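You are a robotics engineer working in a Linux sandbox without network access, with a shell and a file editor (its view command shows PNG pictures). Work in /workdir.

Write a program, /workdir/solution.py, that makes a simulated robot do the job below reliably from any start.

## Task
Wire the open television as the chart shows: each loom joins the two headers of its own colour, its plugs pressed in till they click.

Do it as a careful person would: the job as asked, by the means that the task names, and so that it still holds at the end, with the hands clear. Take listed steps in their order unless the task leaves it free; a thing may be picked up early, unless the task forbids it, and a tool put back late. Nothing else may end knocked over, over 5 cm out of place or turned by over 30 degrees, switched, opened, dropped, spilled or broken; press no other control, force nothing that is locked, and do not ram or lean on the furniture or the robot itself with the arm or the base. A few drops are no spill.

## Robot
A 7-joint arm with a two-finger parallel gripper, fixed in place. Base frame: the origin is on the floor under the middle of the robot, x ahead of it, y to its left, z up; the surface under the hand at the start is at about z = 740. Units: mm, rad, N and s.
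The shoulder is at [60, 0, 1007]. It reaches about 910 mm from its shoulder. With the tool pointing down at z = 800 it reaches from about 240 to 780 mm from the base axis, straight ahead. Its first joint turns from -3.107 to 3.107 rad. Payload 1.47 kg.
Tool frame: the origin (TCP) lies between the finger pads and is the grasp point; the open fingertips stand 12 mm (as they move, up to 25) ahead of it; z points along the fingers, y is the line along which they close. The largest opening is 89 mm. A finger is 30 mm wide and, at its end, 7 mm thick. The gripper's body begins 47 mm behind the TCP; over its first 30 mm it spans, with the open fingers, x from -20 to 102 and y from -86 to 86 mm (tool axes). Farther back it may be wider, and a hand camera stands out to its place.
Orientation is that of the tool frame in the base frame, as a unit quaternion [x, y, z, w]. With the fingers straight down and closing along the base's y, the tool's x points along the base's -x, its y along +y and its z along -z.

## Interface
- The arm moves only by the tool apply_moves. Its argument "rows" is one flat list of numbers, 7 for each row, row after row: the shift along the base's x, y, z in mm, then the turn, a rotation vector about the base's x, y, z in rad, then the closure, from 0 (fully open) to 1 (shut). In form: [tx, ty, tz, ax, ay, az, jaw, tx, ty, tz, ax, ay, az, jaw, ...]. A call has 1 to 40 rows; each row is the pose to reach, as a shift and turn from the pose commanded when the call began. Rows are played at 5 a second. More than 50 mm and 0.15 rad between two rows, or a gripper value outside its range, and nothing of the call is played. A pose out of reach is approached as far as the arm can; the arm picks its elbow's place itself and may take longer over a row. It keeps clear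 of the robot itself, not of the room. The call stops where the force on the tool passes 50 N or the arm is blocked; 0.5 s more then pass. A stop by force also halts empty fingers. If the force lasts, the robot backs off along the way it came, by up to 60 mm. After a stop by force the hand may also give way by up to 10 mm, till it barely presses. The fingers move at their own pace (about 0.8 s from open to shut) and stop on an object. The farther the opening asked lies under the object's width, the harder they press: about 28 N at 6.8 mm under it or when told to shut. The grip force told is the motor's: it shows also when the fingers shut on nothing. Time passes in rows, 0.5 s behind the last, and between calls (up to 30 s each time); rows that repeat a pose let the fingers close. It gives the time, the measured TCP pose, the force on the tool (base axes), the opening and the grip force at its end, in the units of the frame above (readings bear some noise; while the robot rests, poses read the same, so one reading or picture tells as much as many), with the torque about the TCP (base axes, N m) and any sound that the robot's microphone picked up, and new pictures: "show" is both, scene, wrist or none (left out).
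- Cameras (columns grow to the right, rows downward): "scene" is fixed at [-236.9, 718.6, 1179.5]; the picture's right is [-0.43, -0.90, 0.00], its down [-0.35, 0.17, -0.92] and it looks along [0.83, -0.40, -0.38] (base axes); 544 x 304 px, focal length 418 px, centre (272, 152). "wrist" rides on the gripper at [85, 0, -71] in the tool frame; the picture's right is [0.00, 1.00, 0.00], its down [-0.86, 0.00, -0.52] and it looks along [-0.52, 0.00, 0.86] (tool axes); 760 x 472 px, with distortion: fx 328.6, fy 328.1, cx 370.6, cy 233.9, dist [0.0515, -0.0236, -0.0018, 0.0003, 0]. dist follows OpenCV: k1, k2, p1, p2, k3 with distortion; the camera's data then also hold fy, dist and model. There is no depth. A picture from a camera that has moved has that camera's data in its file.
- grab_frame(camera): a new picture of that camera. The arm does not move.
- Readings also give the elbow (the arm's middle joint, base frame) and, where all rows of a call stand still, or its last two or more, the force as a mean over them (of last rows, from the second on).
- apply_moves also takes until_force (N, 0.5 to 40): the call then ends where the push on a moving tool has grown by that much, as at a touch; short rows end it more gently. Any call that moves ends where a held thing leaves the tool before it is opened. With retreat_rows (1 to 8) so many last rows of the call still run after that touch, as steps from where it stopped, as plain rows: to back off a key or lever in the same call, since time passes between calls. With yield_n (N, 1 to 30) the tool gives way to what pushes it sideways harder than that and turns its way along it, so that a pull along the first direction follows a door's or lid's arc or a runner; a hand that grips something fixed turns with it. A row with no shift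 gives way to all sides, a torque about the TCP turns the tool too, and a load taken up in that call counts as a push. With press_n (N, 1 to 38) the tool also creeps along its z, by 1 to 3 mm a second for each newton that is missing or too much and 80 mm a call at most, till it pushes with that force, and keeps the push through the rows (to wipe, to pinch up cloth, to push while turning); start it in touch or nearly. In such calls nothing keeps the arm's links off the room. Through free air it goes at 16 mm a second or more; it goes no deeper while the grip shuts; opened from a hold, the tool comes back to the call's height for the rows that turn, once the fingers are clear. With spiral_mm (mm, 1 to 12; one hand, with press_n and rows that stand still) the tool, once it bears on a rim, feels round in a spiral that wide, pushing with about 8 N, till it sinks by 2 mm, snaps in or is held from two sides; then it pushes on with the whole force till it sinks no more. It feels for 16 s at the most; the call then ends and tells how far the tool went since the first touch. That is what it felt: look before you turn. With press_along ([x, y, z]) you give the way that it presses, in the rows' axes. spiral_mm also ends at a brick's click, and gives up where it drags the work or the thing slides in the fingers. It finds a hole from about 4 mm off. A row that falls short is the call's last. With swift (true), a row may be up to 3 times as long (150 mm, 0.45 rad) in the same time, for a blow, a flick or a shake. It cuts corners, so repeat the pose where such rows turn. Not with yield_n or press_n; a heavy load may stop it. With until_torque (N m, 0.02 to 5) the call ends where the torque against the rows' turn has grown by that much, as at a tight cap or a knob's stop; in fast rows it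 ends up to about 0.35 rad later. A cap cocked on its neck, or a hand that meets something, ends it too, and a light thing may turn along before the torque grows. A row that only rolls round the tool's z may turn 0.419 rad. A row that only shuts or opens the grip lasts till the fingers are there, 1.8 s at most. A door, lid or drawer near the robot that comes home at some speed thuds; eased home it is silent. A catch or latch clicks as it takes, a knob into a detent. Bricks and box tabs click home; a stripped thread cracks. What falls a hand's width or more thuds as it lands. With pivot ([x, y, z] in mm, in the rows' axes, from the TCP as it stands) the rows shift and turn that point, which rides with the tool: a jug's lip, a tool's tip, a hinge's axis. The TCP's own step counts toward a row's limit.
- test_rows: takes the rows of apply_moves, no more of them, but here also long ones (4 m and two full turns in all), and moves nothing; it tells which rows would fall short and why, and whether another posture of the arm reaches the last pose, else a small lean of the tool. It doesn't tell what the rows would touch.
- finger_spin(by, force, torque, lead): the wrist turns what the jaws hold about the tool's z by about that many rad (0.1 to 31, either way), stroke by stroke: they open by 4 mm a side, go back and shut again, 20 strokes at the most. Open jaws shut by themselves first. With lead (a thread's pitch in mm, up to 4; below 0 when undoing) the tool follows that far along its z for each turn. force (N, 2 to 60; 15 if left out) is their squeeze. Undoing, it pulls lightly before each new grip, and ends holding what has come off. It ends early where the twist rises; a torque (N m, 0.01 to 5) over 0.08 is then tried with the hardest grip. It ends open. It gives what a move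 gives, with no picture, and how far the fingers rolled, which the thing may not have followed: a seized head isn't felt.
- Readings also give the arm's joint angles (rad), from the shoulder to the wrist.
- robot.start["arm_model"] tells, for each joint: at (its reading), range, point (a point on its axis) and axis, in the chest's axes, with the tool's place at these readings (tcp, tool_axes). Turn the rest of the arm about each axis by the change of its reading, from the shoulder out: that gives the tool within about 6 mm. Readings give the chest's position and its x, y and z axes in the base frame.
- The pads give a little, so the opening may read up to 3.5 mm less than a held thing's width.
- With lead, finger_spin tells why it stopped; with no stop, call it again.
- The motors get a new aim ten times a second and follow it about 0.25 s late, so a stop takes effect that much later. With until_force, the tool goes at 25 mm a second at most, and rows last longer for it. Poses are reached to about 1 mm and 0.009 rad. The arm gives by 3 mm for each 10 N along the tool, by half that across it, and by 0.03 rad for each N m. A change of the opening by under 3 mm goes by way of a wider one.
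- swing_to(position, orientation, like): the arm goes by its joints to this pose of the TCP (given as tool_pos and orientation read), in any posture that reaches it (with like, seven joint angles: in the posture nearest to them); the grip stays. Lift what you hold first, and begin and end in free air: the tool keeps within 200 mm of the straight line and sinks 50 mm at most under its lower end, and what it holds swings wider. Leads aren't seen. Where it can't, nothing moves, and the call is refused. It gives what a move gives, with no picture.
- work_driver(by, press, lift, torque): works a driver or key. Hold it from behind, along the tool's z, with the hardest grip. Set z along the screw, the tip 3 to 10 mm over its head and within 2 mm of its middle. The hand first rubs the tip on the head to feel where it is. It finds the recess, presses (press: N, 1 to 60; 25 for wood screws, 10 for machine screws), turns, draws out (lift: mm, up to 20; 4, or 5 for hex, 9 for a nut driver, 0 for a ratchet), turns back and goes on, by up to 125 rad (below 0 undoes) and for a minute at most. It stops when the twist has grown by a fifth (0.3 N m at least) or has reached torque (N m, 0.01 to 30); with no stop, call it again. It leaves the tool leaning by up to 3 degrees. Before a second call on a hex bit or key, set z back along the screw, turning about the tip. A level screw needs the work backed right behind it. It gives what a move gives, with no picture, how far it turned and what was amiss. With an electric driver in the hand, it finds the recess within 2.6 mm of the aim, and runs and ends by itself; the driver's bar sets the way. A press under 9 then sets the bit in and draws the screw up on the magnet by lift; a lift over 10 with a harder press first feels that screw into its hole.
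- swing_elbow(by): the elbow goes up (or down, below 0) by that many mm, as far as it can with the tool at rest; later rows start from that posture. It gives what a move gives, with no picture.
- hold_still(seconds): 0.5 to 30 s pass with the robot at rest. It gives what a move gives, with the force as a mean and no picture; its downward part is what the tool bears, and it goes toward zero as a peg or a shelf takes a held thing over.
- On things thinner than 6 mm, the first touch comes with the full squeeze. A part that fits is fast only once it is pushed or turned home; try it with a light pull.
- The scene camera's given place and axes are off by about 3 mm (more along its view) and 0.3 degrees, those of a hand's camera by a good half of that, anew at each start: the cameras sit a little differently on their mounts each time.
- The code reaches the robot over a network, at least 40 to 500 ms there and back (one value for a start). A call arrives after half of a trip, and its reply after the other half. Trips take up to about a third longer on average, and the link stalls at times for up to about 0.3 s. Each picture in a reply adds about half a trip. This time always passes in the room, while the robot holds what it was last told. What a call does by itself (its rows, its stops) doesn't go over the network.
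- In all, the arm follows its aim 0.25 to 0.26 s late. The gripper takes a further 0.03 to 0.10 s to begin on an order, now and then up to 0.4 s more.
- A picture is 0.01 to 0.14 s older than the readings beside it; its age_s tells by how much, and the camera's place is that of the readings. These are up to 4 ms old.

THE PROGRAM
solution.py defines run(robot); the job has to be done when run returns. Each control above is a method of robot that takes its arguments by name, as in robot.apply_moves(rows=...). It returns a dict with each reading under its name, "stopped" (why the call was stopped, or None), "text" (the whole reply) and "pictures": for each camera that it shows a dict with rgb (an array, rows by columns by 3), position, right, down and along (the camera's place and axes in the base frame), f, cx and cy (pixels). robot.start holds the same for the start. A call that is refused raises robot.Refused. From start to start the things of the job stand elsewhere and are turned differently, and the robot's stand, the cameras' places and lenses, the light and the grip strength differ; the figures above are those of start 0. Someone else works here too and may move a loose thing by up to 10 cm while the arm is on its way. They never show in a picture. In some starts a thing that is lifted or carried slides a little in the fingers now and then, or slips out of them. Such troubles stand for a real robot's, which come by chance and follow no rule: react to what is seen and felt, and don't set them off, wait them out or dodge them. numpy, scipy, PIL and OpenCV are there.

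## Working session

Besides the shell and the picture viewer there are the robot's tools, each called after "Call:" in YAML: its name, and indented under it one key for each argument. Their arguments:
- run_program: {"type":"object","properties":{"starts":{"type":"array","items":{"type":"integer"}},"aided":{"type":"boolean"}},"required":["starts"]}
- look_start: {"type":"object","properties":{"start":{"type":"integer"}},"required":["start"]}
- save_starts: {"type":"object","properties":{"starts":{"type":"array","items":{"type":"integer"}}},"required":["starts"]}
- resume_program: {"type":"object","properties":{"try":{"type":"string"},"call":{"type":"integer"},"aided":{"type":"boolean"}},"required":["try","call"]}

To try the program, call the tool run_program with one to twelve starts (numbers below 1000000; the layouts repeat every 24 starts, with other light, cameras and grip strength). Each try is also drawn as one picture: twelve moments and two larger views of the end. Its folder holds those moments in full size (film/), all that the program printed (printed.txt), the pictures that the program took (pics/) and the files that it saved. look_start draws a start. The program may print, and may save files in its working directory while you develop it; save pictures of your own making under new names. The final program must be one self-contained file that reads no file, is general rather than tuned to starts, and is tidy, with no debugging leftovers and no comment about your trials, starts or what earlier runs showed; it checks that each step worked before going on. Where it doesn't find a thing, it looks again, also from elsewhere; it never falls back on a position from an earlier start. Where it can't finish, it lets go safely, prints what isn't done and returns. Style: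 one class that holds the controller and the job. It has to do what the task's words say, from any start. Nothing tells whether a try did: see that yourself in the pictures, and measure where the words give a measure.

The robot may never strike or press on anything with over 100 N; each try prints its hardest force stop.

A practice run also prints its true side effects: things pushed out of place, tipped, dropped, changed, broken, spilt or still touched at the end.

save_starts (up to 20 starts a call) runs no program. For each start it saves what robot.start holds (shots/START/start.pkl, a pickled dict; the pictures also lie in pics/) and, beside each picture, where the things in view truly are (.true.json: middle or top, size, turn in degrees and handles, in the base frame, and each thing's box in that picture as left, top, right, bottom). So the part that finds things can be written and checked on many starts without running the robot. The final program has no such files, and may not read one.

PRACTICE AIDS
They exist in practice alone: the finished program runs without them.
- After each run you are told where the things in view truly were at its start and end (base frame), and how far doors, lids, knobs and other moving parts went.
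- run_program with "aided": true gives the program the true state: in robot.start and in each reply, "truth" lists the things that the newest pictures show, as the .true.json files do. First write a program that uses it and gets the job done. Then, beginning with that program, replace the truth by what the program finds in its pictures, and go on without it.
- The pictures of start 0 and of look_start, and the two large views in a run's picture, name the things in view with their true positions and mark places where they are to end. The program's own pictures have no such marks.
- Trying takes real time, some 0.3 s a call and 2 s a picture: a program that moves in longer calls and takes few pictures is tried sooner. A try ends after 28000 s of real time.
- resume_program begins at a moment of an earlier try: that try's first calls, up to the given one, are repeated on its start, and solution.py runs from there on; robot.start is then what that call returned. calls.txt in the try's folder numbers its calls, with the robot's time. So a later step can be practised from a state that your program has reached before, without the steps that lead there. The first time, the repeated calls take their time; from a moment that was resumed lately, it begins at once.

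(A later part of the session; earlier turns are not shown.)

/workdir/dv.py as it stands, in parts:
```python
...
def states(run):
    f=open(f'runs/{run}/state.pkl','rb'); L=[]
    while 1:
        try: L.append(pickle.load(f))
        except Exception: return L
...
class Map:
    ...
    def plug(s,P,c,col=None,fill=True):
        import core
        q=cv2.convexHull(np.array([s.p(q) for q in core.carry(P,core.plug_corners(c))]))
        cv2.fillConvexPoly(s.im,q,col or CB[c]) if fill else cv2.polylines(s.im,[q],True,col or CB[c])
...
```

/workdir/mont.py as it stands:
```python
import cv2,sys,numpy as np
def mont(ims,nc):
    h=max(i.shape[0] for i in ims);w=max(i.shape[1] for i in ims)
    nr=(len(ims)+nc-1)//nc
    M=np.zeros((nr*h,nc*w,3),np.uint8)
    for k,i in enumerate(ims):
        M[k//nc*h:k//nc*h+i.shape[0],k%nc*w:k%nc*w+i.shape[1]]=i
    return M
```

```bash
cd /workdir && cat src/30_pic.py src/35_colour.py src/40_plug.py src/45_lead.py
```

```text
# ---------------------------------------------------------------------------------------- pictures

def make_view(picture, frame):
    """A picture freed of its lens's distortion, with its camera's pose told in the given frame."""
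    lens = np.array([[picture["f"], 0, picture["cx"]],
                     [0, picture.get("fy", picture["f"]), picture["cy"]], [0, 0, 1]], float)
    rgb = np.asarray(picture["rgb"], np.float32)
    maps = cv2.initUndistortRectifyMap(lens, np.array(picture.get("dist", np.zeros(5)), float), None,
                                       lens, rgb.shape[1::-1], cv2.CV_32FC1)
    rgb = cv2.remap(rgb, *maps, cv2.INTER_CUBIC, borderMode=cv2.BORDER_REPLICATE)
    seen = cv2.remap(np.ones(rgb.shape[:2], np.float32), *maps, cv2.INTER_NEAREST)
    axes = np.array([picture["right"], picture["down"], picture["along"]], float).T
    given = pose(Rotation.from_matrix(axes).as_matrix(), picture["position"])
    return SimpleNamespace(rgb=np.clip(cv2.GaussianBlur(rgb, (0, 0), 0.5), 0, 255), seen=seen,
                           lens=lens, camera=inverse(frame) @ given)


def project(view, points):
    local = (points - view.camera[:3, 3]) @ (view.camera[:3, :3] @ view.lens.T)
    return local[..., :2] / np.maximum(local[..., 2:], 1e-3)


def sample(image, pixels):
    """An image's values at any array of pixel places; zero outside it."""
    flat = np.clip(pixels, -9, 9999).reshape(-1, 2).astype(np.float32)
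    block = np.zeros((-(-len(flat) // 1024) * 1024, 2), np.float32)
    block[:len(flat)] = flat
    values = cv2.remap(image, block.reshape(-1, 1024, 2), None, cv2.INTER_LINEAR)
    return values.reshape((-1,) + image.shape[2:])[:len(flat)].reshape(pixels.shape[:-1] + image.shape[2:])


def showing(views, place):
    """Those of the views in which a place and its near surroundings lie."""
    near = place + grid(*[(-7, 7)] * 3)
    return [view for view in views if sample(view.seen, project(view, near)).mean() > 0.8]


def level_patch(centre, half_x, half_y, step):
    """A level grid of points round a centre; rows follow y and columns x."""
    nx, ny = round(half_x / step), round(half_y / step)
    x, y = np.meshgrid(np.arange(-nx, nx + 1) * step, np.arange(-ny, ny + 1) * step)
    return np.stack([x, y, 0 * x], -1) + np.asarray(centre, float)


def hsv(rgb):
    return cv2.split(cv2.cvtColor(rgb.astype(np.float32) / 255, cv2.COLOR_RGB2HSV))


def find_set(views, centre, span, step, headings):
    """The television's pose that best explains the green and orange boards in view, and how well."""
    floor = level_patch((*centre, BOARD_Z), span + 240, span + 240, step)
    found, weight = 0, 0
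    for view in views:
        hue, sat, val = hsv(view.rgb)
        green = ramp(abs(hue - 112), 45, 30) * ramp(sat, 0.2, 0.4) * ramp(val, 0.08, 0.15)
        orange = ramp(abs(hue - 30), 16, 10) * ramp(sat, 0.55, 0.72) * ramp(val, 0.15, 0.25)
        pixels = project(view, floor)
        seen = sample(view.seen, pixels)[..., None]
        found = found + sample(np.dstack([green, orange]), pixels) * seen
        weight = weight + seen
    found = (found / np.maximum(weight, 1)).astype(np.float32)
    window = level_patch((0, 0, 0), 240, 240, step)
    best = (-1.0, None)
    for heading in headings:
        local = window @ about("z", heading)
        body = inside(local, (-200, 200, -130, 130))
        parts = sum(inside(local, box) for box in GREEN_BOARDS), inside(local, POWER_BOARD)
        model = np.dstack([part / part.sum() - (body > part) / (body > part).sum() for part in parts])
        score = cv2.matchTemplate(found, (model * (0.7, 0.3)).astype(np.float32), cv2.TM_CCORR)
        row, column = np.array(np.unravel_index(score.argmax(), score.shape)) + len(window) // 2
        if score.max() > best[0]:
            best = score.max(), pose(about("z", heading), (*floor[row, column, :2], 0))
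    return best


def find_table(views):
    """The table's pose at which the warm colour of its wood ends all along its outline."""
    x, y = TABLE[1::2]
    right = np.array([(x, -y, 0), (x, y, 0), (CHART_HALF, y, 0), (CHART_HALF, CHART_FOOT + 2, 0)])
    corners = np.vstack([right, right[::-1] * (-1, 1, 1), right[:1]])
    sides = [np.linspace(a, b, 2 + int(np.linalg.norm(b - a) / 25))[1:-1] for a, b in zip(corners, corners[1:])]
    inward = np.vstack([0 * side + unit(np.cross(UP, side[1] - side[0])) for side in sides])
    best = np.zeros(3)
    for span, band in ((48, 8), (9, 3), (2, 2)):
        trials = best + grid(*[np.linspace(-span, span, 13)] * 3)
        frames, score = pose(about("z", trials[:, 2] / 800), trials * (1, 1, 0)), 0
        bands = [carry(frames, np.vstack(sides) + side * band / 2 * inward) for side in (1, -1)]
        for view in views:
            warmth = cv2.blur(np.log((view.rgb[..., 0] + 10) / (view.rgb[..., 2] + 10)), (band, band))
            within, without = (sample(np.dstack([warmth, view.seen]), project(view, points)) for points in bands)
            score += (np.clip(within - without, -0.1, 0.8)[..., 0] * ((within * without)[..., 1] > 0.99)).sum(1)
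        best = trials[score.argmax()]
    return frames[score.argmax()]


def rim_match(view, colour, place, span, step):
    """How well a header's rim fits the view for each shift of its place; None if it is out of sight."""
    half_x, half_y = WIDTH[colour] / 2 + 3, 7.5
    model = level_patch((0, 0, 0), half_x, half_y, step)
    extra = round(span / step) * step
    pixels = project(view, level_patch((*place, RIM_Z), *(model[-1, -1, :2] + extra), step))
    if sample(view.seen, project(view, model + (*place, RIM_Z))).min() < 0.9:
        return None
    patch = np.log(sample(view.rgb, pixels) + 15)
    x, y = abs(model[..., 0]) - WIDTH[colour] / 2, abs(model[..., 1])
    inner, outer = np.maximum(x + 1.8, y - 2.8), np.maximum(x - 1.05, y - 5.55)
    score = 0
    for depth, sign in ((inner, 1), (outer, -1)):
        step_up = sign * depth * np.exp(-(depth / max(0.6, 1.5 * step)) ** 2)
        ends = x + 4.6 > y
        for side in (ends & (model[..., 0] > 0), ends & (model[..., 0] < 0),
                     ~ends & (model[..., 1] > 0), ~ends & (model[..., 1] < 0)):
            high, low = np.maximum(step_up, 0) * side, np.maximum(-step_up, 0) * side
            kernel = (high / high.sum() - low / low.sum()).astype(np.float32)
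            jump = np.array([cv2.matchTemplate(layer, kernel, cv2.TM_CCORR) for layer in cv2.split(patch)])
            size = jump.mean(0) if sign > 0 else np.sqrt((jump ** 2).mean(0))
            score = score + size / (abs(size) + 0.2) / 8
    return score


def peak(score, step):
    """The shift (x, y) at which a square map of scores is highest."""
    return (np.array(np.unravel_index(score.argmax(), score.shape))[::-1] - len(score) // 2) * step


def board_pattern(views, frame):
    """The fine pattern that the views show on the boards of a set at this pose, and how well they show it."""
    places = carry(frame, level_patch(*PATTERN_PATCH))
    total, weight = 0, 0
    for view in views:
        pixels, sight = project(view, places), view.camera[:3, 3] - places
        logs = np.log(sample(view.rgb, pixels).mean(2) + 15)
        fine = cv2.GaussianBlur(logs, (0, 0), 1) - cv2.GaussianBlur(logs, (0, 0), 4)
        sharp = ramp(sight[..., 2] / dot(sight, sight), 1 / 550, 1 / 250)
        sharp *= cv2.erode(sample(view.seen, pixels), np.ones((15, 15)))
        total, weight = total + sharp * fine / (abs(fine) + 0.08), weight + sharp
    return np.float32(total / np.maximum(weight, 1)), np.float32(np.minimum(weight, 1))


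def match_pattern(model, views, frame):
    """The set's pose, near the given one, at which the views show its pattern best, and how well they do."""
    pattern, weight = board_pattern(views, frame)
    padded, size, best = np.pad(pattern, 40), np.array(model.shape[::-1]), 0.0
    for step in (0.5, 0.1):
        angles = best + step * np.arange(-6, 7)
        turned = (cv2.warpAffine(model, cv2.getRotationMatrix2D(size // 2.0, -angle, 1), size, flags=cv2.INTER_CUBIC)
                  for angle in angles)
        scores = [cv2.matchTemplate(padded, one, cv2.TM_CCORR) for one in turned]
        best, score = max(zip(angles, scores), key=lambda one: one[1].max())
    match = score.max() / (np.linalg.norm(model * weight) * np.linalg.norm(pattern[model != 0]) + 1)
    return frame @ pose(about("z", np.radians(best)), (*peak(score, PATTERN_PATCH[-1]), 0)), match


def mat_colour(views):
    """The colour that the mat has in the views."""
    places = np.vstack([grid(np.arange(-200, 201, 10), (-145, 145), (MAT_Z,)),
                        grid((-260, -230, 230, 260), np.arange(-70, 71, 10), (MAT_Z,))])
    pixels = [project(view, places) for view in views]
    return np.median(np.vstack([sample(view.rgb, at)[sample(view.seen, at) > 0.9]
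                                for view, at in zip(views, pixels)]), 0)


def develop(view, balance, table):
    """Add to a view its edges, its dark specks and each pixel's likeness to each loom."""
    rgb = view.rgb - np.maximum(view.rgb - 205, 0) - 50 * np.log(1 - np.maximum(view.rgb - 205, 0) / 52)
    rgb *= balance
    places = grid(np.arange(-440, 441, 8), np.arange(-150, 151, 8), (MAT_Z,))
    boards = inside(places, GREEN_BOARDS[0], -5) | inside(places, POWER_BOARD, -5)
    places[boards, 2] = BOARD_Z
    pixels = project(view, places[boards | ~inside(places, PLATE, 15)])
    levels = sample(rgb[..., 1], pixels)[sample(view.seen, pixels) > 0.9]
    rgb *= MAT_COLOUR[1] / max(np.percentile(levels if len(levels) > 30 else rgb[..., 1], 60), 1e-3)
    logs = np.log(rgb + 0.08)
    dx, dy = cv2.Scharr(logs, -1, 1, 0) / 32, cv2.Scharr(logs, -1, 0, 1) / 32
    size = np.sqrt((dx * dx + dy * dy).mean(2)) + 1e-6
    ridge = cv2.dilate(size, np.ones((3, 3)))
    view.edges = (np.dstack([(dx * dx - dy * dy).mean(2), 2 * (dx * dy).mean(2), size * size])
                  * (view.seen / (ridge * (ridge + 0.05)))[..., None])
    view.specks = ramp(cv2.morphologyEx(logs.max(2), cv2.MORPH_BLACKHAT, np.ones((9, 9))), 0.1, 0.6)
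    view.room = 1 - covered(view, [(*TABLE[:3], CHART_FOOT, 0), (TABLE[0], -CHART_HALF, *TABLE[2:], 0),
                                   (CHART_HALF, *TABLE[1:], 0)], table)
    view.likeness = {colour: (255 * np.array(likeness(view, rgb, colour))).astype(np.uint8) for colour in WIDTH}
    view.clues = {}


def covered(view, boxes, frame=np.eye(4)):
    """A mask of the pixels that show any of the upright boxes (spans in x, y and z)."""
    mask = np.zeros(view.seen.shape, np.float32)
    for box in boxes:
        points = carry(frame, grid(np.linspace(*box[:2], 25), np.linspace(*box[2:4], 13), box[4:]))
        points = points[dot(points - view.camera[:3, 3], view.camera[:3, 2]) > 10]
        if len(points) > 2:
            cv2.fillConvexPoly(mask, cv2.convexHull(np.rint(project(view, points)).astype(np.int32)), 1)
    return mask


def likeness(view, rgb, colour):
    """For each pixel from 0 to 1: whether it may be of the colour, and whether it surely is a loom's."""
    hue, sat, val = hsv(rgb * 255)
    half = WIDTH[colour] / 2 + 1.7
    twins = [(x - half, x + half, y - 6.2, y + 6.2, BOARD_Z, RIM_Z) for x, y in HEADERS[colour]]
    doubt = covered(view, twins + [(*TRANSFORMER, BOARD_Z, 40)] * (colour == "yellow"))
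    if colour == "white":
        red, green, blue = cv2.split(rgb / (val[..., None] + 1e-3))
        may = (ramp(red - blue, -0.16, -0.08) * ramp(red - blue, 0.36, 0.24)
               * ramp(abs(green - (red + blue) / 2), 0.2, 0.1) * ramp(val, 0.25, 0.4))
        steel = covered(view, [(-184, 184, -112, 112, 20)]) - covered(
            view, [(*board, BOARD_Z) for board in (POWER_BOARD, *GREEN_BOARDS)])
        warmth = cv2.GaussianBlur(red - blue, (0, 0), 1)
        warmth -= np.median(np.r_[warmth[steel * may * view.seen > 0.5], np.full(3000, STEEL_WARMTH)])
        room = view.room * ramp(cv2.blur(may, (91, 91)), 0.2, 0.4)
        doubt += np.maximum(steel, 0) * ramp(warmth, 0.05, 0.02) + room + covered(view, [(*LABEL, MAT_Z)])
    else:
        first, low, high, last, least = HUES[colour]
        hue = (hue - first + 60) % 360 + first - 60
        may = ramp(hue, first, low) * ramp(hue, last, high) * ramp(sat, least - 0.1, least + 0.05)
        may *= ramp(val, 0.08, 0.16)
        if colour == "green":
            doubt += covered(view, [(*board, 20, BOARD_Z) for board in GREEN_BOARDS]) * ramp(val, 0.65, 0.45)
    return may, may * ramp(doubt, 1, 0)


def clues(view, colour, blur):
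    """Layers that speak for a loom's part: the pixels' colour, then the edges that border on it."""
    if colour not in view.clues:
        may, sure = view.likeness[colour] / np.float32(255)
        hidden = np.max([view.likeness[other][1] for other in WIDTH if other != colour], 0) / np.float32(255)
        view.clues = {colour: np.dstack([
            view.seen * (1.1 * sure - 0.1 - 0.9 * (1 - may) * (1 - 0.8 * hidden)),
            view.edges * cv2.dilate(cv2.blur(may, (3, 3)), np.ones((5, 5)))[..., None]])}
    if blur not in view.clues:
        view.clues = {colour: view.clues[colour], blur: cv2.GaussianBlur(view.clues[colour], (0, 0), blur)}
        view.clues[blur][..., 1:] *= np.hypot(1, 1.2 * blur)
    return view.clues[blur]


def edge_support(values, run):
    """How strongly sampled clues show an edge that runs in the given direction of the picture."""
    x, y = run[..., 0], run[..., 1]
    aligned = (values[..., 1] * (y * y - x * x) - 2 * values[..., 2] * x * y) / (x * x + y * y + 1e-6)
    return np.maximum(1.4 * aligned - 0.4 * values[..., 3], 0)


# ------------------------------------------------------------------------------------------- plugs

def box_samples(count):
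    """For the three near faces and nine edges of a box seen from its positive corner: points on them."""
    along, inner = (np.arange(count) + 0.5) / count * 1.8 - 0.9, np.linspace(-0.68, 0.68, count - 1)
    faces = [np.roll(grid((1,), inner, inner), axis, 1) for axis in range(3)]
    edges = [np.roll(grid(along, (b,), (c,)), axis, 1) for axis in range(3) for b, c in ((1, -1), (-1, 1), (1, 1))]
    return np.vstack(faces).astype(np.float32), np.vstack(edges).astype(np.float32)


def plug_boxes(colour):
    """The middle and the half sizes of a plug's body, its nose and the first bit of its lead."""
    half = WIDTH[colour] / 2
    return np.array([[(0, 0, 3), (half, 4.5, 7)], [(0, 0, -7), (half - 2, 2.6, 3)], [(0, 10, 6), (1.5, 3, 1.5)]],
                    np.float32)


def plug_corners(colour):
    return np.vstack([middle + half * grid(*[(-1, 1)] * 3) for middle, half in plug_boxes(colour)[:2]])


def plug_support(view, colour, poses, blur):
    """How well a plug at each of the poses explains the colours and the edges in a view."""
    turn = np.swapaxes(poses[:, :3, :3], 1, 2).astype(np.float32)
    offset = (poses[:, :3, 3] - view.camera[:3, 3]).astype(np.float32)
    to_pixels = (view.camera[:3, :3] @ view.lens.T).astype(np.float32)
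    axes, origin = turn @ to_pixels, offset @ to_pixels
    sight = -unit(dot(turn, offset[:, None]))
    sight = np.where(sight < 0, sight - 1e-4, sight + 1e-4)[:, None]
    runs = axes[..., :2] - axes[..., 2:] * (origin[:, :2] / origin[:, 2:])[:, None]
    scale = view.lens[0, 0] / max(np.median(origin[:, 2]), 60)
    layers = clues(view, colour, max(round(2 * blur * scale), 1) / 2)
    boxes = plug_boxes(colour)
    score = 0
    for index, (middle, half) in enumerate(boxes):
        faces, edges = BOX_SAMPLES[index > 0]
        points = middle + np.vstack([faces, edges]) * (half - 0.15) * np.sign(sight)
        pixels = points @ axes + origin[:, None]
        values = sample(layers, pixels[..., :2] / np.maximum(pixels[..., 2:], 1))
        if index:
            near, reach = (boxes[0, 0] - points) / sight, boxes[0, 1] / abs(sight)
            enter, leave = near - reach, near + reach
            values *= (np.maximum(np.maximum(enter[..., 0], enter[..., 1]), enter[..., 2]) - 0.5
                       > np.minimum(np.minimum(leave[..., 0], leave[..., 1]), leave[..., 2]))[..., None]
        colours = values[:, :len(faces), 0].reshape(len(poses), 3, -1).mean(2)
        lines = edge_support(values[:, len(faces):].reshape(len(poses), 3, -1, 4), runs[:, :, None]).mean(2)
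        score += dot(colours, 4 * half.prod() / half * abs(sight[:, 0]))
        score += dot(lines, 24 * half * np.sqrt(abs(1 - sight[:, 0] ** 2)))
    boot = ((LEAD_ROOT + (0, 1, 0) + 2.2 * unit(sight * (1, 0, 1))) @ axes)[:, 0] + origin
    return (score / (20 * WIDTH[colour] + 130)
            + 0.08 * ramp(sight[:, 0, 1], -0.1, 0.2) * (sample(view.specks, boot[:, :2] / boot[:, 2:]) - 0.3))


def plug_score(views, colour, poses, blur, relief):
    corners = carry(poses, plug_corners(colour))
    sunk = np.maximum((height_at(relief, corners) - corners[..., 2]).max(1) - 1, 0)
    support = sum(plug_support(view, colour, poses, blur) for view in views) / len(views)
    return support - 0.03 * sunk + 0.015 * (poses[:, 2, 2] - 1)


def climb(poses, score, random, spreads, brood=40):
    """Improve each pose by rounds of random steps, as wide in mm as the spreads say."""
    for spread in spreads:
        steps = random.normal(0, spread, (len(poses), brood, 6)) * random.uniform(0.3, 1.2, (len(poses), brood, 1))
        steps[:, 0] = 0
        trials = poses[:, None] @ pose(rot(steps[..., 3:] / 7), steps[..., :3])
        scores = score(trials.reshape(-1, 4, 4)).reshape(len(poses), brood)
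        best = np.take_along_axis(steps, np.argsort(-scores)[:, :5, None], 1)
        step = (0.4, 0.25, 0.15, 0.1, 0.1) @ best
        poses = poses @ pose(rot(step[:, 3:] / 7), step[:, :3])
    scores = score(poses)
    order = np.argsort(-scores)
    return poses[order], scores[order]


def fit_plug(views, colour, seeds, relief, random):
    """The plug that best explains the views, sought from the given poses, and by how much it beats one turned over."""
    views = showing(views, seeds[:, :3, 3].mean(0))
    if len(views) < 2:
        return SimpleNamespace(pose=seeds[0], score=0.0, margin=0.0)

    def at(blur):
        return lambda poses: plug_score(views, colour, poses, blur, relief)

    poses, _ = climb(climb(seeds, at(1.5), random, ())[0][:16], at(1.5), random, (1.8, 1.5, 1.2, 0.9), 24)
    flips = pose(Rotation.create_group("O").as_matrix(), 0.7 * BODY) @ pose(place=-0.7 * BODY)
    poses, _ = climb(poses[:6], at(0.8), random, (0.9, 0.7, 0.5))
    others = climb(poses[0] @ flips, at(0.8), random, (1.5, 1.1, 0.8), 24)[0][:8]
    poses, _ = climb(np.concatenate([poses[:3], others]), at(0.8), random, (0.7, 0.5, 0.4), 30)
    rivals = poses[askew(poses, poses[0]) > 0.7][:2]
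    poses, scores = climb(np.concatenate([poses[:2], rivals]), at(0.4), random, (0.5, 0.4, 0.3, 0.25, 0.2, 0.15))
    return SimpleNamespace(pose=poses[0], score=scores[0],
                           margin=scores[0] - scores[askew(poses, poses[0]) > 0.7].max(initial=0))


def any_turn(place, random, count=1200):
    """Poses round a place: turned every way, and half of them nearly upright."""
    turns = Rotation.from_quat(random.normal(size=(count, 4))).as_matrix()
    turns[::2] = rot(random.normal(0, 0.2, (count // 2, 3))) @ about("z", random.uniform(0, 2 * np.pi, count // 2))
    return pose(turns, place + random.normal(0, 1.2, (count, 3))) @ pose(place=(0, 0, -2))


def blobs(views, colour, box, relief, count):
    """The places in a box (spans in x and y) where all views show a lump of the colour."""
    ground = level_patch((np.mean(box[:2]), np.mean(box[2:]), 0), np.ptp(box[:2]) / 2, np.ptp(box[2:]) / 2, 3)
    cells = (ground + np.arange(4, 66, 3)[:, None, None, None] * UP).astype(np.float32)
    total, weight = 0, 0.5
    for view in views:
        scale = view.lens[0, 0] / max(dot(ground.mean((0, 1)) + 25 * UP - view.camera[:3, 3], view.camera[:3, 2]), 100)
        pixels = project(view, cells)
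        seen = sample(view.seen, pixels)
        total = total + seen * np.log(0.55 + 0.45 * sample(clues(view, colour, round(3 * scale))[..., 0], pixels))
        weight = weight + seen
    score = np.exp((total - 0.5) / weight) * (cells[..., 2] > height_at(relief, cells) + 3) * (weight > 2.4)
    tops = (score == ndimage.maximum_filter(score, (9, 7, 7))) & (score > 0.4)
    return cells[tops][np.argsort(-score[tops])[:count]]


BOX_SAMPLES = box_samples(4), box_samples(3)


# ------------------------------------------------------------------------------------------- leads

def lead_support(views, colour, points, runs):
    """How well a lead through each point, running the given way, explains the views: -1 to 1."""
    total, weight = 0, 0
    for view in views:
        sight = points - view.camera[:3, 3]
        scale = view.lens[0, 0] / max(dot(sight[0], view.camera[:3, 2]), 60)
        layers = clues(view, colour, max(round(0.7 * scale), 1))
        side = LEAD_RADIUS * unit(np.cross(runs, sight))
        pixels = project(view, np.stack([points, points + side, points - side, points + runs]))
        values = sample(layers, pixels[:3])
        flanks = edge_support(values[1:], pixels[3] - pixels[0])
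        seen = sample(view.seen, pixels[0])
        total = total + np.maximum(0.6 * values[0, :, 0] + 0.6 * flanks.min(0) + 0.3 * flanks.mean(0), -0.4)
        weight = weight + seen
    return total / np.maximum(weight, 2)


def trace_lead(views, colour, relief, plug, other=None):
    """Follow the lead from a plug, to the other if that is known: its points and the support for each."""
    curves = np.vstack([rings((0.13,), 6), rings((0.28, 0.5), 8)[1:]])[:, :2]
    kinks = np.vstack([curves, rings((0.8, 1.3), 10)[1:, :2]])
    points, runs, scores = carry(plug, LEAD_ROOT)[None], plug[None, :3, 1], np.zeros(1)
    body, half = plug_boxes(colour)[0]
    history = []
    for left in np.arange(LENGTH[colour] - LEAD_STEP, -LEAD_STEP / 2, -LEAD_STEP):
        at_root = not 18 < left < LENGTH[colour] - 22
        bends = kinks if at_root else curves
        effort = np.minimum(1.1 * dot(bends, bends), (0.3 if at_root else 1) * np.linalg.norm(bends, axis=1))
        side = unit(np.cross(runs, (0.01, 0.02, 1)))
        runs = unit(runs[:, None] + bends @ np.stack([side, np.cross(side, runs)], 1)).reshape(-1, 3)
        parents = np.repeat(np.arange(len(points)), len(bends))
        points = points[parents] + LEAD_STEP * runs
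        support = lead_support(views, colour, points - LEAD_STEP / 2 * runs, runs)
        sunk = np.maximum(height_at(relief, points) - points[:, 2], 0) * inside(points, MAT)
        scores = (scores[:, None] - effort).ravel() + support - 0.2 * sunk - 0.1 * runs[:, 2] ** 2
        for end in (plug, other)[:1 + (other is not None)]:
            scores -= 0.8 * (abs(carry(inverse(end), points) - body) < half).all(1)
        if other is not None:
            stub = min(left, 4)
            way = np.linalg.norm(points - carry(other, LEAD_ROOT + (0, stub, 0)), axis=1)
            scores -= 0.15 * np.maximum(way + stub - left - 2, 0)
        order = np.argsort(-scores)[:1500]
        cells = np.rint(np.column_stack([points[order] / 1.5, runs[order] * 3])) @ (307.0 ** np.arange(6))
        kept = order[np.sort(np.unique(cells, return_index=True)[1])[:150]]
        points, runs, scores = points[kept], runs[kept], scores[kept]
        history.append((points, support[kept], parents[kept]))
    path, index = [], 0
    for points, support, parents in history[::-1]:
        path.append((*points[index], support[index]))
        index = parents[index]
    path = np.array(path[::-1])
    return path[:, :3], path[:, 3]


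def well_seen(support):
    """Which points of a traced lead can be trusted."""
    return ndimage.uniform_filter1d(support, 7) > 0.3


def plugs_at_end(lead, random, count=4000):
    """Poses that a plug may have at the end of a traced lead."""
    index = random.integers(len(lead) - 5, len(lead), count)
    back = unit(unit(lead[index - 2] - lead[index]) + random.normal(0, 1, (count, 3)) * random.choice((0.2, 0.6), (count, 1)))
    up = UP + random.normal(0, 1, (count, 3)) * random.choice((0.25, 5), (count, 1))
    across = unit(np.cross(back, up))
    roots = lead[index] - back * random.uniform(0, 8, (count, 1))
    return pose(np.stack([across, back, np.cross(across, back)], -1), roots) @ pose(place=-LEAD_ROOT)


def find_loom(views, colour, box, seated, relief, random):
    """A loom's loose plugs and its lead, given the plugs that are seated; `sure` if all fits together."""
    found = []

    def consider(seeds):
        plug = fit_plug(views, colour, seeds, relief, random)
        if plug.score > 0.3 and all(apart(plug.pose, seat) > 11 for seat in seated):
            ranked = sorted(found + [plug], key=lambda one: -one.score)
            found[:] = [one for rank, one in enumerate(ranked)
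                        if all(apart(one.pose, better.pose) > 11 for better in ranked[:rank])]

    def joined(plugs):
        ends = seated + [plug.pose for plug in plugs]
        lead, support = trace_lead(views, colour, relief, *ends)
        least = min([plug.score for plug in plugs] + [1])
        worst = ndimage.uniform_filter1d(support, 12).min()
        run = unit(lead[-1] - lead[-3])
        guess = pose(about("z", np.arctan2(run[0], -run[1])), lead[-1] + 4 * run)
        score = least + 0.5 * support.mean() + 0.3 * worst
        sure = len(ends) == 2 and least > 0.42 and support.mean() > 0.4 and worst > 0 and score > 0.9
        return SimpleNamespace(plugs=ends[len(seated):], ends=(ends + [guess])[:2], lead=lead, support=support,
                               unclear=[plug.pose for plug in plugs if plug.margin < 0.035], score=score, sure=sure,
                               likely=sure or bool(seated) or score > 0.8 + 0.25 * inside(lead[0], PLATE, 5))

    loose = 2 - len(seated)
    if not loose:
        return joined([])
    for place in blobs(views, colour, box, relief, 4):
        if all(np.linalg.norm(place - seat[:3, 3]) > 14 for seat in seated) and sum(
                plug.score > 0.75 for plug in found) < loose:
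            consider(any_turn(place, random))
    if not seated and not found:
        return None
    best = joined(found[:loose])
    if best.sure and best.score > 1.2:
        return best
    first = found[:loose - 1]
    half = joined(first)
    consider(plugs_at_end(half.lead, random))
    whole = [joined(first + [plug]) for plug in found[:3] if all(apart(plug.pose, one.pose) > 11 for one in first)]
    return max([loom for loom in whole if loom.sure] or [half], key=lambda loom: loom.score)
```

```bash
cd /workdir && cat dev.py build.sh pr.sh sl.sh sq.py dv.py; ./pr.sh runs/019_*
```

```text
# ---- DEV
import pickle as _pk, time as _tm, traceback as _tb
np.set_printoptions(suppress=True, linewidth=200, precision=2)
def _pr(*a):
    with open('say.txt', 'a') as f: print(*a, file=f)
class _Log:
    def __init__(s, r):
        s.r = r; s.start = r.start; s.Refused = r.Refused; s.n = 0; s.t0 = _tm.time(); s.tc = 0
        s.f = open('log.pkl', 'wb'); s.put('start', {}, r.start)
    def put(s, name, kw, o):
        who = [f.name for f in _tb.extract_stack() if f.filename.endswith('solution.py')]
        _pk.dump(dict(n=s.n, call=name, kw=kw, o=o, who=who), s.f); s.f.flush()
    def __getattr__(s, name):
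        def f(**kw):
            t = _tm.time(); o = getattr(s.r, name)(**kw); s.tc += _tm.time() - t
            s.n += 1; s.put(name, kw, o)
            if 'out of reach' in o['text'] or (o.get('stopped') and not any(k in kw for k in ('press_n',))):
                _pr('  !call', s.n, [l[:60] for l in o['text'].split('\n') if 'out of reach' in l or 'stopped' in l])
            if o.get('heard') and o['heard'] != 'snap': _pr('  !call', s.n, 'heard', o['heard'])
            return o
        return f
def _yt(P): return '(%.0f %.0f %.0f y%.0f t%.0f)' % (*P[:3, 3], np.degrees(heading_of(P)), np.degrees(np.arccos(np.clip(P[2, 2], -1, 1))))
def _say(*a): _pr('%4d %4.0fs' % (_L.n, _W.reply['time']), *a)
def _state(tag, **kw):
    _pk.dump(dict(n=_L.n, tag=tag, looms=_W.looms, seated=_W.seated, bench=_W.bench, mount=_W.mount, balance=_W.balance, mat=_W.mat, table=_W.table, **kw), _S); _S.flush()
def _bare(p): return SimpleNamespace(**{k: v for k, v in vars(p).items() if k != 'view'})
def _after(name, f):
    if not hasattr(TelevisionWirer, name): return
    g = getattr(TelevisionWirer, name)
    def h(s, *a, **k):
        r = g(s, *a, **k); f(s, r, *a, **k); return r
    setattr(TelevisionWirer, name, h)
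def _lm(s, c): return c + (' %s %.2f ' % ('sure' if s.looms[c].sure else 'UNSURE', s.looms[c].score) + ' '.join(map(_yt, s.looms[c].plugs)) if c in s.looms else ' LOST')
def _plan(s, p):
    g = inverse(p.grip); m = carry(g, BODY)
    if p.header is None: _say('SHIFT', p.colour, _yt(p.plug), 'risk %.1f at %.0f lean %.0f' % (p.risk, np.linalg.norm(m - (0, 0, TIP)), np.degrees(lean_of(p.pick))))
    else: _say('plan', _yt(p.plug), '->', _yt(p.goal), 'cost %.1f risk %.1f pitch %.0f shift %.0f depth %.1f open %.0f lean %.0f q7 %.1f>%.1f' % (p.cost, p.risk, np.degrees(np.arctan2(g[0, 2], -g[2, 2])), m[0], TIP - m[2], p.opening - p.width, np.degrees(lean_of(p.pick)), arm_posture(p.pick, s.shoulder)[1], arm_posture(p.goal @ p.grip, s.shoulder)[1]), ('land ' + _yt(p.laying.plug) + ' %.1f pull %.2f' % (p.laying.cost, np.linalg.norm(p.laying.pull))) if hasattr(p.laying, 'plug') else '')
    _state('plan', plan=_bare(p))
def _before(name, f):
    g = getattr(TelevisionWirer, name)
    def h(s, *a, **k):
        f(s, *a, **k); return g(s, *a, **k)
    setattr(TelevisionWirer, name, h)
_before('handle', _plan)
_after('locate_set', lambda s, r: (_pk.dump((s.bench, s.mount, s.table), open('cal.pkl', 'wb')), _say('table', _yt(s.table))))
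_after('search', lambda s, r: (_say('search', ' | '.join(_lm(s, c) for c in s.unfinished())), _state('survey')))
_after('study', lambda s, r, c, *a: (_say('study' + '+' * (len(s.views) > 3), _lm(s, c)), _state('study', colour=c)))
_after('plan_rest', lambda s, r, p: (_say('REST', _yt(p.goal)), _state('rest', plan=_bare(p))))
_after('side_approach', lambda s, r, p: r.any() and _say('SWEEP', r[:2].round()))
_after('seat_signs', lambda s, r, v, c, p: (r[0] < .22 or r[1] > .42) and _say('signs', c, _yt(p), np.round(r, 2)))
_after('has_left', lambda s, r, c, p: r and _say('GONE', c, _yt(p)))
_after('furnish', lambda s, r, m, *a: np.linalg.norm(m[:2, 3]) > 2 and _say('tv', _yt(inverse(m))))
_after('confirm_plug', lambda s, r, p: r or _say('NOT CONFIRMED'))
_after('take', lambda s, r, p: r or _say('TAKE FAILED', s.reply['opening']))
_after('transfer', lambda s, r, *a: r or _say('TRANSFER FAILED', s.reply['opening'], s.reply['stopped']))
_after('press_home', lambda s, r, p: _say('seated' if r else 'PRESS FAILED', (s.tool @ inverse(p.grip) - p.goal)[:3, 3].round(1)))
def run(robot):
    global _L, _W, _S
    _S = open('state.pkl', 'wb')
    _L = _Log(robot); _W = TelevisionWirer(_L)
    try: _W.run()
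    finally: _state('end'); print('SEATED', sum(map(len, _W.seated.values())), 'at', _W.reply['time']); print('real %.0f s, in calls %.0f s, cpu %.0f' % (_tm.time() - _L.t0, _L.tc, _tm.process_time()))
#!/bin/bash
cat src/[1-8]*.py > core.py
if [ "$1" = dev ]; then cat core.py dev.py > solution.py; else cat core.py src/99_run.py > solution.py; fi
python -c "import ast;ast.parse(open('solution.py').read())" && wc -l solution.py
#!/bin/bash
# unusual lines of runs, compact
for r in "$@"; do echo "== $r"; python - $r <<'P' | cut -c1-${W:-2500}
import re,sys
o=[];c=''
for l in open(sys.argv[1]+'/say.txt'):
    w=l.split()
    if w[0]=='!call':
        if 'heard' in l or 'reach' in l or 'changed' not in l: o.append(w[1]+':'+' '.join(w[2:6]))
        continue
    k=w[2]
    if k.startswith('study'):
        if w[3]!=c: c=w[3]; o.append('| '+c.upper())
        if w[4]!='sure': o.append(w[0]+':'+w[4].lower())
    elif k=='seated': o.append('ok')
    elif k in('SHIFT','TAKE','TRANSFER','PRESS','NOT','GONE','search','SWEEP'): o.append(w[0]+':'+k+('-'+w[3] if k=='GONE' else ''))
print(' '.join(o))
P
done
#!/bin/bash
# sl.sh run a b : plan/shift/rest lines between calls
awk -v a=$2 -v b=$3 '$1+0>=a && $1+0<=b && $3!~/^study/' runs/$1/say.txt | sed -E 's/ +[0-9]+s / /; s/stopped in row ([0-9]+).*/row \1/' | cut -c1-${W:-170}
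# sq.py run:n,n,n ... one crop per study (best view) round the loom
from dv import *
from core import *
ims=[]
for a in sys.argv[1:]:
    run,ns=a.split(':'); L=logs(run); S=states(run); P=pics(L)
    for n in map(int,ns.split(',')):
        st=[s for s in S if s['tag']=='study' and s['n']<=n][-1]; lo=st['looms'][st['colour']]; best=None
        pts=np.vstack([lo.lead]+[p[:3,3] for p in lo.ends])
        for l in [l for l in P if l['n']<=st['n']][-3:]:
            v=make_view(l['o']['pictures']['wrist'],st['bench']); v.camera=inverse(st['bench'])@pose(Rotation.from_quat(l['o']['orientation']).as_matrix(),l['o']['tool_pos'])@st['mount']
            k=-unit(v.camera[:3,3]-pts.mean(0))[1]
            if best is None or k>best[0]: best=k,v
        v=best[1]; q=project(v,pts); c=(q.min(0)+q.max(0))/2; Z=int(os.environ.get('Z',300)); s=Z/(np.ptp(q,axis=0).max()+70)
        d=project(v,pts.mean(0)+(10,0,0))-project(v,pts.mean(0)); M=cv2.getRotationMatrix2D(tuple(c),np.degrees(np.arctan2(d[1],d[0])),s); M[:,2]+=Z/2-c
        ims.append(label(cv2.warpAffine(bgr(v.rgb),M,(Z,Z),flags=cv2.INTER_CUBIC),'%s %d'%(run[-2:],st['n'])))
    del L,S,P
save(ims,int(os.environ.get('C',5)))
import pickle,numpy as np,cv2,sys,time,glob,os
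from mont import mont
np.set_printoptions(suppress=True,linewidth=200,precision=2)
def logs(run):
    f=open(f'runs/{run}/log.pkl','rb'); L=[]
    while 1:
        try: L.append(pickle.load(f))
        except Exception: return L
        if 'orientation' not in L[-1]['o']: L[-1]['o']={**L[-2]['o'],**L[-1]['o']}
def bgr(a): return np.ascontiguousarray(np.clip(a,0,255).astype(np.uint8)[:,:,::-1])
def save(ims,nc,f='v/a.png',s=1):
    m=mont(ims,nc)
    cv2.imwrite(f,m if s==1 else cv2.resize(m,None,fx=s,fy=s,interpolation=cv2.INTER_AREA))
class Fake:
    class Refused(Exception): pass
    def __init__(s,start): s.start=start
def wirer(L):
    import core
    return core.TelevisionWirer(Fake(L[0]['o']))
def pics(L): return [l for l in L if 'wrist' in (l['o'].get('pictures') or {})]
def views_of(W,ls):
    out=[]
    for l in ls:
        W.reply=l['o']; v=W.view(); v.n=l['n']; v.truth=l['o'].get('truth'); out.append(v)
    return out
def calibrated(run,allv=True):
    """wirer with bench+mount fitted from the log's first 4 views (cached), and all views"""
    import core
    L=logs(run); W=wirer(L); f=f'runs/{run}/cal.pkl'
    if os.path.exists(f):
        W.bench,W.mount,*t=pickle.load(open(f,'rb'))
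        if t: W.furnish(core.pose(),t[0])
    else:
        floor = core.pose(place=(0, 0, 740))
        vs=[core.make_view(p,floor) for p in L[0]['o']['pictures'].values()]
        W.bench=floor@core.find_set(vs,(200,0),700,6,np.radians(np.arange(0,360,5)))[1]
        assert W.fit_set(views_of(W,pics(L)[1:5])); pickle.dump((W.bench,W.mount),open(f,'wb'))
    W.balance=core.MAT_COLOUR/core.mat_colour(views_of(W,pics(L)[1:5]))
    W.pattern=core.board_pattern(views_of(W,pics(L)[1:5]),core.pose())[0]*(core.height_at(cv2.dilate(W.ground,np.ones((15,15))),core.level_patch(*core.PATTERN_PATCH))==24)
    return W,L,(views_of(W,pics(L)[1:]) if allv else None)
def ortho(V,c,hx,hy,step,tick=20,fn=np.nanmedian):
    import core,warnings
    g=core.level_patch(c,hx,hy,step);M=0;N=0
    for v in V:
        px=core.project(v,g); w=core.sample(v.seen,px)>.9
        M=M+w[...,None]*core.sample(v.rgb,px); N=N+w[...,None]
    im=bgr((M/np.maximum(N,1))[::-1])
    if tick:
        xs=[x for x in range(-700//tick*tick,700,tick) if abs(x-c[0])<=hx]; ys=[y for y in range(-400//tick*tick,400,tick) if abs(y-c[1])<=hy]
        U=lambda x:int((x-c[0]+hx)/step); Wv=lambda y:int((c[1]+hy-y)/step)
        for x in xs:
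            cv2.putText(im,str(x),(U(x)-12,12),0,.35,(255,255,255))
            for y in ys: cv2.circle(im,(U(x),Wv(y)),1,(255,0,255),-1)
        for y in ys: cv2.putText(im,str(y),(0,Wv(y)+4),0,.35,(255,255,255))
    return im
def true_plugs(W,L):
    import core
    out={}
    for l in L:
        for t in l['o'].get('truth') or []:
            if t['name'].endswith('plug'):
                P=core.inverse(W.bench)@core.pose(core.about('z',np.radians(t['yaw'])),t['centre'])
                o=out.setdefault(t['name'].split()[0],[])
                o[:]=[q for q in o if np.linalg.norm(q[0][:3,3]-P[:3,3])>6]+[(P,t['tilt'])]
    return out
def draw_plug(v,colour,P,size=150,half=22,col=(255,0,255),extra=(),gain=1):
    import core
    c=core.project(v,P[:3,3]); d=core.dot(P[:3,3]-v.camera[:3,3],v.camera[:3,2]); s=size/(2*half*v.lens[0,0]/max(d,30))
    M=np.array([[s,0,size/2-s*c[0]],[0,s,size/2-s*c[1]]])
    im=cv2.warpAffine(bgr(v.rgb*gain),M,(size,size),flags=cv2.INTER_CUBIC)
    for Q,cl in [(P,col)]+list(extra):
        if cl is None: continue
        cam=core.carry(core.inverse(Q),v.camera[:3,3])
        for i,(m,h) in enumerate(core.plug_boxes(colour)):
            for ax in range(3):
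                for b,cc in ((1,-1),(-1,1),(1,1)) if i<2 else ((0,0),):
                    if i==2 and ax!=1: continue
                    e=m+h*np.sign(cam)*np.roll(np.array([[-1,b,cc],[1,b,cc]]),ax,1)
                    p=np.clip((core.project(v,core.carry(Q,e))*s+M[:,2])*16,-1e6,1e6).astype(int)
                    cv2.line(im,tuple(map(int,p[0])),tuple(map(int,p[1])),cl if i==0 else (255,255,0),1,cv2.LINE_AA,4)
    return im
def label(im,t,y=12): cv2.putText(im,t,(2,y),0,.4,(0,0,0),3); cv2.putText(im,t,(2,y),0,.4,(255,255,255),1); return im
def yaw_tilt(P): return np.degrees([np.arctan2(P[1,0],P[0,0]),np.arccos(np.clip(P[2,2],-1,1))])
def draw_lead(im,v,P,col=(255,0,255),sup=None):
    import core
    for i,p in enumerate(core.project(v,P)):
        if abs(p).max()<3000: cv2.circle(im,(int(p[0]*16),int(p[1]*16)),16,col if sup is None or sup[i]>.25 else (0,0,0),-1,cv2.LINE_AA,4)
def states(run):
    f=open(f'runs/{run}/state.pkl','rb'); L=[]
    while 1:
        try: L.append(pickle.load(f))
        except Exception: return L
CB=dict(yellow=(0,220,220),blue=(255,90,0),white=(255,255,255),orange=(0,130,255),green=(0,230,0),red=(0,0,255))
class Map:
    def __init__(s,box=(-260,260,-210,160),k=.72):
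        import core
        s.b=box;s.k=k; g=core.level_patch((np.mean(box[:2]),np.mean(box[2:]),0),np.ptp(box[:2])/2,np.ptp(box[2:])/2,1/k)
        if not hasattr(Map,'R'): Map.R=core.fixed_relief(core.pose(),core.pose(place=(0,19,0)),0)
        h=core.height_at(Map.R,g)[::-1]; s.im=cv2.cvtColor(np.clip(h*2.6+15,0,140).astype(np.uint8),cv2.COLOR_GRAY2BGR)
        for c in core.HEADERS:
            for x,y in core.HEADERS[c]: cv2.rectangle(s.im,s.p((x-core.WIDTH[c]/2,y-5)),s.p((x+core.WIDTH[c]/2,y+5)),tuple(.6*v for v in CB[c]),1)
    def p(s,q): return int((q[0]-s.b[0])*s.k),int((s.b[3]-q[1])*s.k)
    def line(s,P,c,t=1): cv2.polylines(s.im,[np.array([s.p(q) for q in P])],False,CB.get(c,c),t,cv2.LINE_AA)
    def plug(s,P,c,col=None,fill=True):
        import core
        q=cv2.convexHull(np.array([s.p(q) for q in core.carry(P,core.plug_corners(c))]))
        cv2.fillConvexPoly(s.im,q,col or CB[c]) if fill else cv2.polylines(s.im,[q],True,col or CB[c])
    def state(s,st):
        for c,l in st['looms'].items():
            s.line(l.lead,c,2)
            for P in l.plugs+list(st['seated'][c].values()): s.plug(P,c)
== runs/019_start48
14:search | WHITE ok ok | GREEN ok ok | YELLOW ok ok | BLUE ok ok | RED ok ok | ORANGE ok ok
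== runs/019_start50
12:search | RED ok ok | YELLOW ok ok | BLUE ok ok | WHITE ok ok | GREEN ok 193:unsure 193:SHIFT 212:unsure 221:unsure 221:SHIFT 240:unsure 240:SHIFT 245:TAKE 254:SHIFT 259:TAKE 266:SHIFT 285:SHIFT 300:SHIFT 319:unsure 319:SHIFT 333:SHIFT 353:unsure 353:SHIFT | ORANGE ok 389:SHIFT 403:SHIFT 424:SWEEP 428:PRESS 437:SHIFT 443:TRANSFER 453:SHIFT 458:TAKE 465:SHIFT 487:SWEEP 492:PRESS 510:SWEEP ok 570:search | GREEN 573:SHIFT 587:SHIFT ok 623:unsure
== runs/019_start52
15:search | YELLOW ok ok | RED ok ok | BLUE ok ok | WHITE ok 158:TRANSFER ok | GREEN ok ok | ORANGE ok ok
== runs/019_start53
14:search | WHITE ok ok | BLUE ok ok | RED 106:PRESS 126:SWEEP ok 140:TAKE 152:TAKE 159:SHIFT 165:TRANSFER 173:SHIFT ok | ORANGE ok 224:SHIFT 238:SHIFT ok | GREEN ok ok | YELLOW ok ok
== runs/019_start54
13:search | YELLOW ok ok | BLUE ok ok | WHITE ok ok | GREEN ok ok | RED ok ok | ORANGE ok ok
== runs/019_start55
15:search | YELLOW ok ok | GREEN ok ok | RED ok ok | WHITE ok ok | ORANGE ok ok | BLUE ok ok
== runs/019_start56
14:search | BLUE ok ok | RED ok ok | YELLOW ok ok | WHITE ok 149:SHIFT 168:TAKE 177:SHIFT 191:SHIFT 205:SHIFT 219:SHIFT 233:SHIFT 247:SHIFT 261:SHIFT 275:SHIFT 291:SHIFT | GREEN ok 325:SHIFT 340:SHIFT 354:SHIFT ok | ORANGE ok 412:SWEEP ok 474:search | WHITE 484:TRANSFER 485:TRANSFER 499:TAKE 513:TAKE 526:TAKE 540:TRANSFER 541:TRANSFER ok
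== runs/019_start58
25:search | RED ok ok | BLUE ok ok | YELLOW ok ok | GREEN ok 159:SHIFT 173:SHIFT 188:SHIFT ok | ORANGE ok 247:TRANSFER 263:TRANSFER ok | WHITE ok 310:SHIFT 335:PRESS 345:SHIFT 351:TRANSFER 361:SHIFT 367:TRANSFER 378:SHIFT 384:TRANSFER 392:SHIFT 398:TRANSFER 406:SHIFT 427:SWEEP 432:PRESS 439:SHIFT 445:TRANSFER 453:SHIFT 467:SHIFT 473:TRANSFER 534:search 537:SHIFT 543:TRANSFER 553:SHIFT 559:TRANSFER 569:SHIFT 575:TRANSFER 583:SHIFT 603:TAKE 612:SHIFT 618:heard pop 632:GONE-white 643:TAKE 661:SWEEP 666:PRESS 686:SWEEP ok 704:TAKE 714:SHIFT 719:TAKE 726:SHIFT 790:search 798:TAKE 807:SHIFT 821:SHIFT 827:TRANSFER 835:SHIFT 841:TRANSFER 849:SHIFT 855:TRANSFER 863:SHIFT 869:TRANSFER 881:SHIFT 887:heard pop 887:TRANSFER 901:GONE-white ok 926:SHIFT 932:TRANSFER 952:PRESS
== runs/019_start64
21:search | RED ok ok | YELLOW ok ok | WHITE 111:PRESS | BLUE 132:SWEEP ok 141:SHIFT ok | WHITE 188:PRESS 208:SWEEP ok ok | ORANGE ok ok | GREEN 278:SHIFT 294:SHIFT ok ok
== runs/019_start65
12:search | GREEN ok ok | BLUE ok ok | WHITE ok ok | RED ok 147:SHIFT 153:TRANSFER 161:SHIFT ok | ORANGE ok ok | YELLOW ok 251:SHIFT 255:TAKE 262:SHIFT 267:TAKE 274:SHIFT 279:TAKE 286:SHIFT 300:SHIFT 306:TRANSFER 314:SHIFT 328:SHIFT 342:SHIFT 348:TRANSFER 356:SHIFT 370:SHIFT 384:SHIFT 445:search 448:SHIFT 462:SHIFT 477:SHIFT 491:SHIFT 505:SHIFT 519:SHIFT 533:SHIFT 537:TAKE 545:SHIFT 559:SHIFT 575:SHIFT 590:SHIFT ok
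== runs/019_start66
28:search | BLUE ok ok | YELLOW ok ok | WHITE ok ok | ORANGE ok 163:SHIFT 182:TAKE 194:TAKE 202:SHIFT 221:TAKE 228:SHIFT 242:SHIFT ok | RED ok ok | GREEN 314:SHIFT ok ok
== runs/019_start67
38:search | YELLOW ok ok | BLUE ok ok | WHITE ok ok | GREEN ok 181:TRANSFER 197:TRANSFER 213:TRANSFER 222:SHIFT ok | ORANGE ok 277:SHIFT ok | RED ok ok
```

```bash
cd /workdir && cat /tmp/g.py; cat > /tmp/sh.py <<'E'
from dv import *
from core import *
for r in sorted(glob.glob('runs/01[689]_*')):
    run=r[5:]; S=states(run); last=None; out=[]
    for s in S:
        if s['tag']!='plan': continue
        p=s['plan']
        if p.header is None:
            R=p.plug[:3,:3]; roll=np.degrees(np.arctan2(-R[2,0],R[2,2])); pitch=np.degrees(np.arcsin(R[2,1]))
            k=(p.colour,len(s['seated'][p.colour]))
            if k!=last: out.append('\n   %s%d @%d (%.0f %.0f %.0f)'%(p.colour,k[1],s['n'],*p.plug[:3,3])); c=0
            c+=1
            if c<9: out.append('%.0f/%.0f'%(roll,pitch)+('' if s['looms'][p.colour].sure else '?'))
            last=k
    if out: print(run,' '.join(out))
E
./py /tmp/sh.py
```

```text
from dv import *
from core import *
ims=[]
for run in sys.argv[1:]:
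    S=states(run); W=wirer([pickle.load(open(f'runs/{run}/log.pkl','rb'))]); W.bench=S[0]['bench']; W.furnish(pose(),pickle.load(open(f'runs/{run}/cal.pkl','rb'))[2])
    looms={}
    for st in S:
        for c,l in st['looms'].items():
            if c not in looms and len(l.plugs)==2: l.ends=list(l.plugs); looms[c]=l
    W.looms=looms; m=Map((-330,330,-210,190),1.1); txt=[]
    while set(W.unfinished())&set(looms):
        t=time.time(); c=W.next_loom([c for c in W.unfinished() if c in looms]); p=W.plan_seating(c); t=time.time()-t
        t1=time.time(); q=W.plan_shifting(c); t1=time.time()-t1; np.isfinite(q.risk) and W.plan_rest(q)
        if not np.isfinite(p.cost): print(run,c,'inf',q.risk); del looms[c]; continue
        l=looms[c]; l.lead=p.laying.lead; l.ends=[p.goal,p.laying.plug]; l.plugs=l.ends[1:]; W.seated[c][p.header]=p.goal; l.support=np.ones(len(l.lead))
        m.plug(p.laying.plug,c,fill=False)
        p2=W.plan_seating(c); q2=W.plan_shifting(c); np.isfinite(q2.risk) and W.plan_rest(q2)
        print(run,c,'cost %.1f risk %.1f lay %.1f pull %.2f | cost %.1f risk %.1f | shift %.1f %.1f | t %.1f %.1f'%(p.cost,p.risk,p.laying.cost,np.linalg.norm(p.laying.pull),p2.cost,p2.risk,q.risk,q2.risk,t,t1),W.side_approach(p2))
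        l.lead=p2.laying.lead; l.ends[1]=p2.goal; l.plugs=[]; W.seated[c][p2.header]=p2.goal; txt.append(c)
    m.state(dict(looms=looms,seated=W.seated)); ims.append(label(m.im,' '.join(txt)))
save(ims,2)
016_start25 
   green1 @222 (84 -124 18) 5/-14
016_start27 
   red1 @34 (-213 79 13) -3/71 
   blue1 @219 (198 10 18) -6/-11
016_start28 
   red1 @83 (-163 -8 34) -11/22 
   white1 @222 (-7 45 33) -160/-12 -143/9 -95/38 -27/-82 
   blue0 @304 (51 -35 34) -177/-5 99/77 
   white1 @422 (-57 67 27) -48/78 34/85 -92/60
016_start30 
   orange1 @114 (-52 -86 30) -93/-8 
   green0 @225 (57 -170 11) -180/9 -179/12 -174/25 66/83
016_start31 
   blue1 @209 (-45 -67 30) -66/-66 84/62 
   blue0 @243 (42 -43 32) 86/71 91/66 -0/0? 
   blue1 @324 (-15 -55 31) 91/-37 97/-43 119/-39 
   blue0 @468 (-48 4 45) -57/4 51/-20 
   blue1 @554 (36 1 38) -56/-8
016_start34 
   white0 @49 (-320 -154 18) 0/-10 
   green1 @227 (-14 -168 12) -141/1 -91/4 -60/2 
   orange1 @298 (234 -63 18) 91/-29
016_start36 
   blue1 @140 (67 -29 37) 18/-5
018_start38 
   blue1 @73 (28 130 17) -3/27
018_start40 
   green0 @1081 (437 119 13) -68/85 -85/83 -73/74 -47/38 18/81 -0/0? 2/69? 
   orange0 @2278 (376 -7 15) 4/56 18/81 -2/-45 
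   red0 @2594 (-319 56 19) 31/-6 42/1 43/-1 -50/22 
   white0 @2802 (-93 33 30) 138/-82 -0/0? -16/-26 
   white1 @3346 (57 -92 46) 61/-1
018_start42 
   green1 @171 (-146 27 40) -0/0? -60/-17 -63/-19 
   red0 @265 (-201 43 16) 60/53 84/63 
   orange1 @355 (199 38 18) -65/-13 
   white1 @666 (-187 -40 20) -0/0? -0/0? -0/0? -0/0? -0/0? 
   green1 @924 (-47 -159 15) 71/-3 68/-4 63/-6 79/21 79/22 77/22 79/23 61/17 
   red1 @1046 (-144 92 44) -177/2 
   orange1 @1210 (-30 -110 84) -0/0? -0/0? -0/0? -0/0? 
   red0 @1318 (-164 64 30) 1/-5 
   yellow0 @1623 (-111 20 236) -0/0?
018_start43 
   red1 @323 (51 8 34) -34/-29 -40/-32
018_start44 
   green1 @358 (75 16 34) -0/0? -0/0? -0/0? -0/0? -0/0? -0/0? -0/0? -0/0?
019_start50 
   green1 @193 (155 -13 31) -0/0? -0/0? -0/0? -57/-2 -58/-23 -78/-2 -91/0 -0/0? 
   orange1 @389 (133 -131 24) -165/-27 -146/-27 74/-15 133/-38 107/-38 
   green1 @573 (136 -126 16) -90/40 -87/43
019_start53 
   red1 @159 (1 20 31) 13/-11 -5/3 
   orange1 @224 (136 131 18) -61/-13 -49/6
019_start56 
   white1 @149 (98 -22 36) 54/-35 39/-32 84/-15 62/19 71/1 67/-7 64/-3 58/-3 
   green1 @325 (-95 -139 16) -56/-0 -3/6 -1/6
019_start58 
   green1 @159 (5 -168 12) -142/6 -89/12 -56/9 
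   white1 @310 (-130 -144 20) -51/32 -42/-45 -77/-50 -88/-44 -87/-33 -78/-21 147/87 55/70
019_start64 
   blue1 @141 (44 66 31) -13/-4 
   green0 @278 (459 110 7) 2/55 94/85
019_start65 
   red1 @147 (-195 101 17) -54/8 -41/13 
   yellow1 @251 (135 -26 35) -19/-7 -19/-5 -34/-19 -31/-19 -30/-19 -56/-28 -53/-25 -74/-22
019_start66 
   orange1 @163 (-55 -64 30) -94/22 0/-8 -10/-17 -48/17 
   green0 @314 (297 -42 15) -91/60
019_start67 
   green1 @222 (-252 -21 18) 34/-3 
   orange1 @277 (205 103 17) -61/36
```

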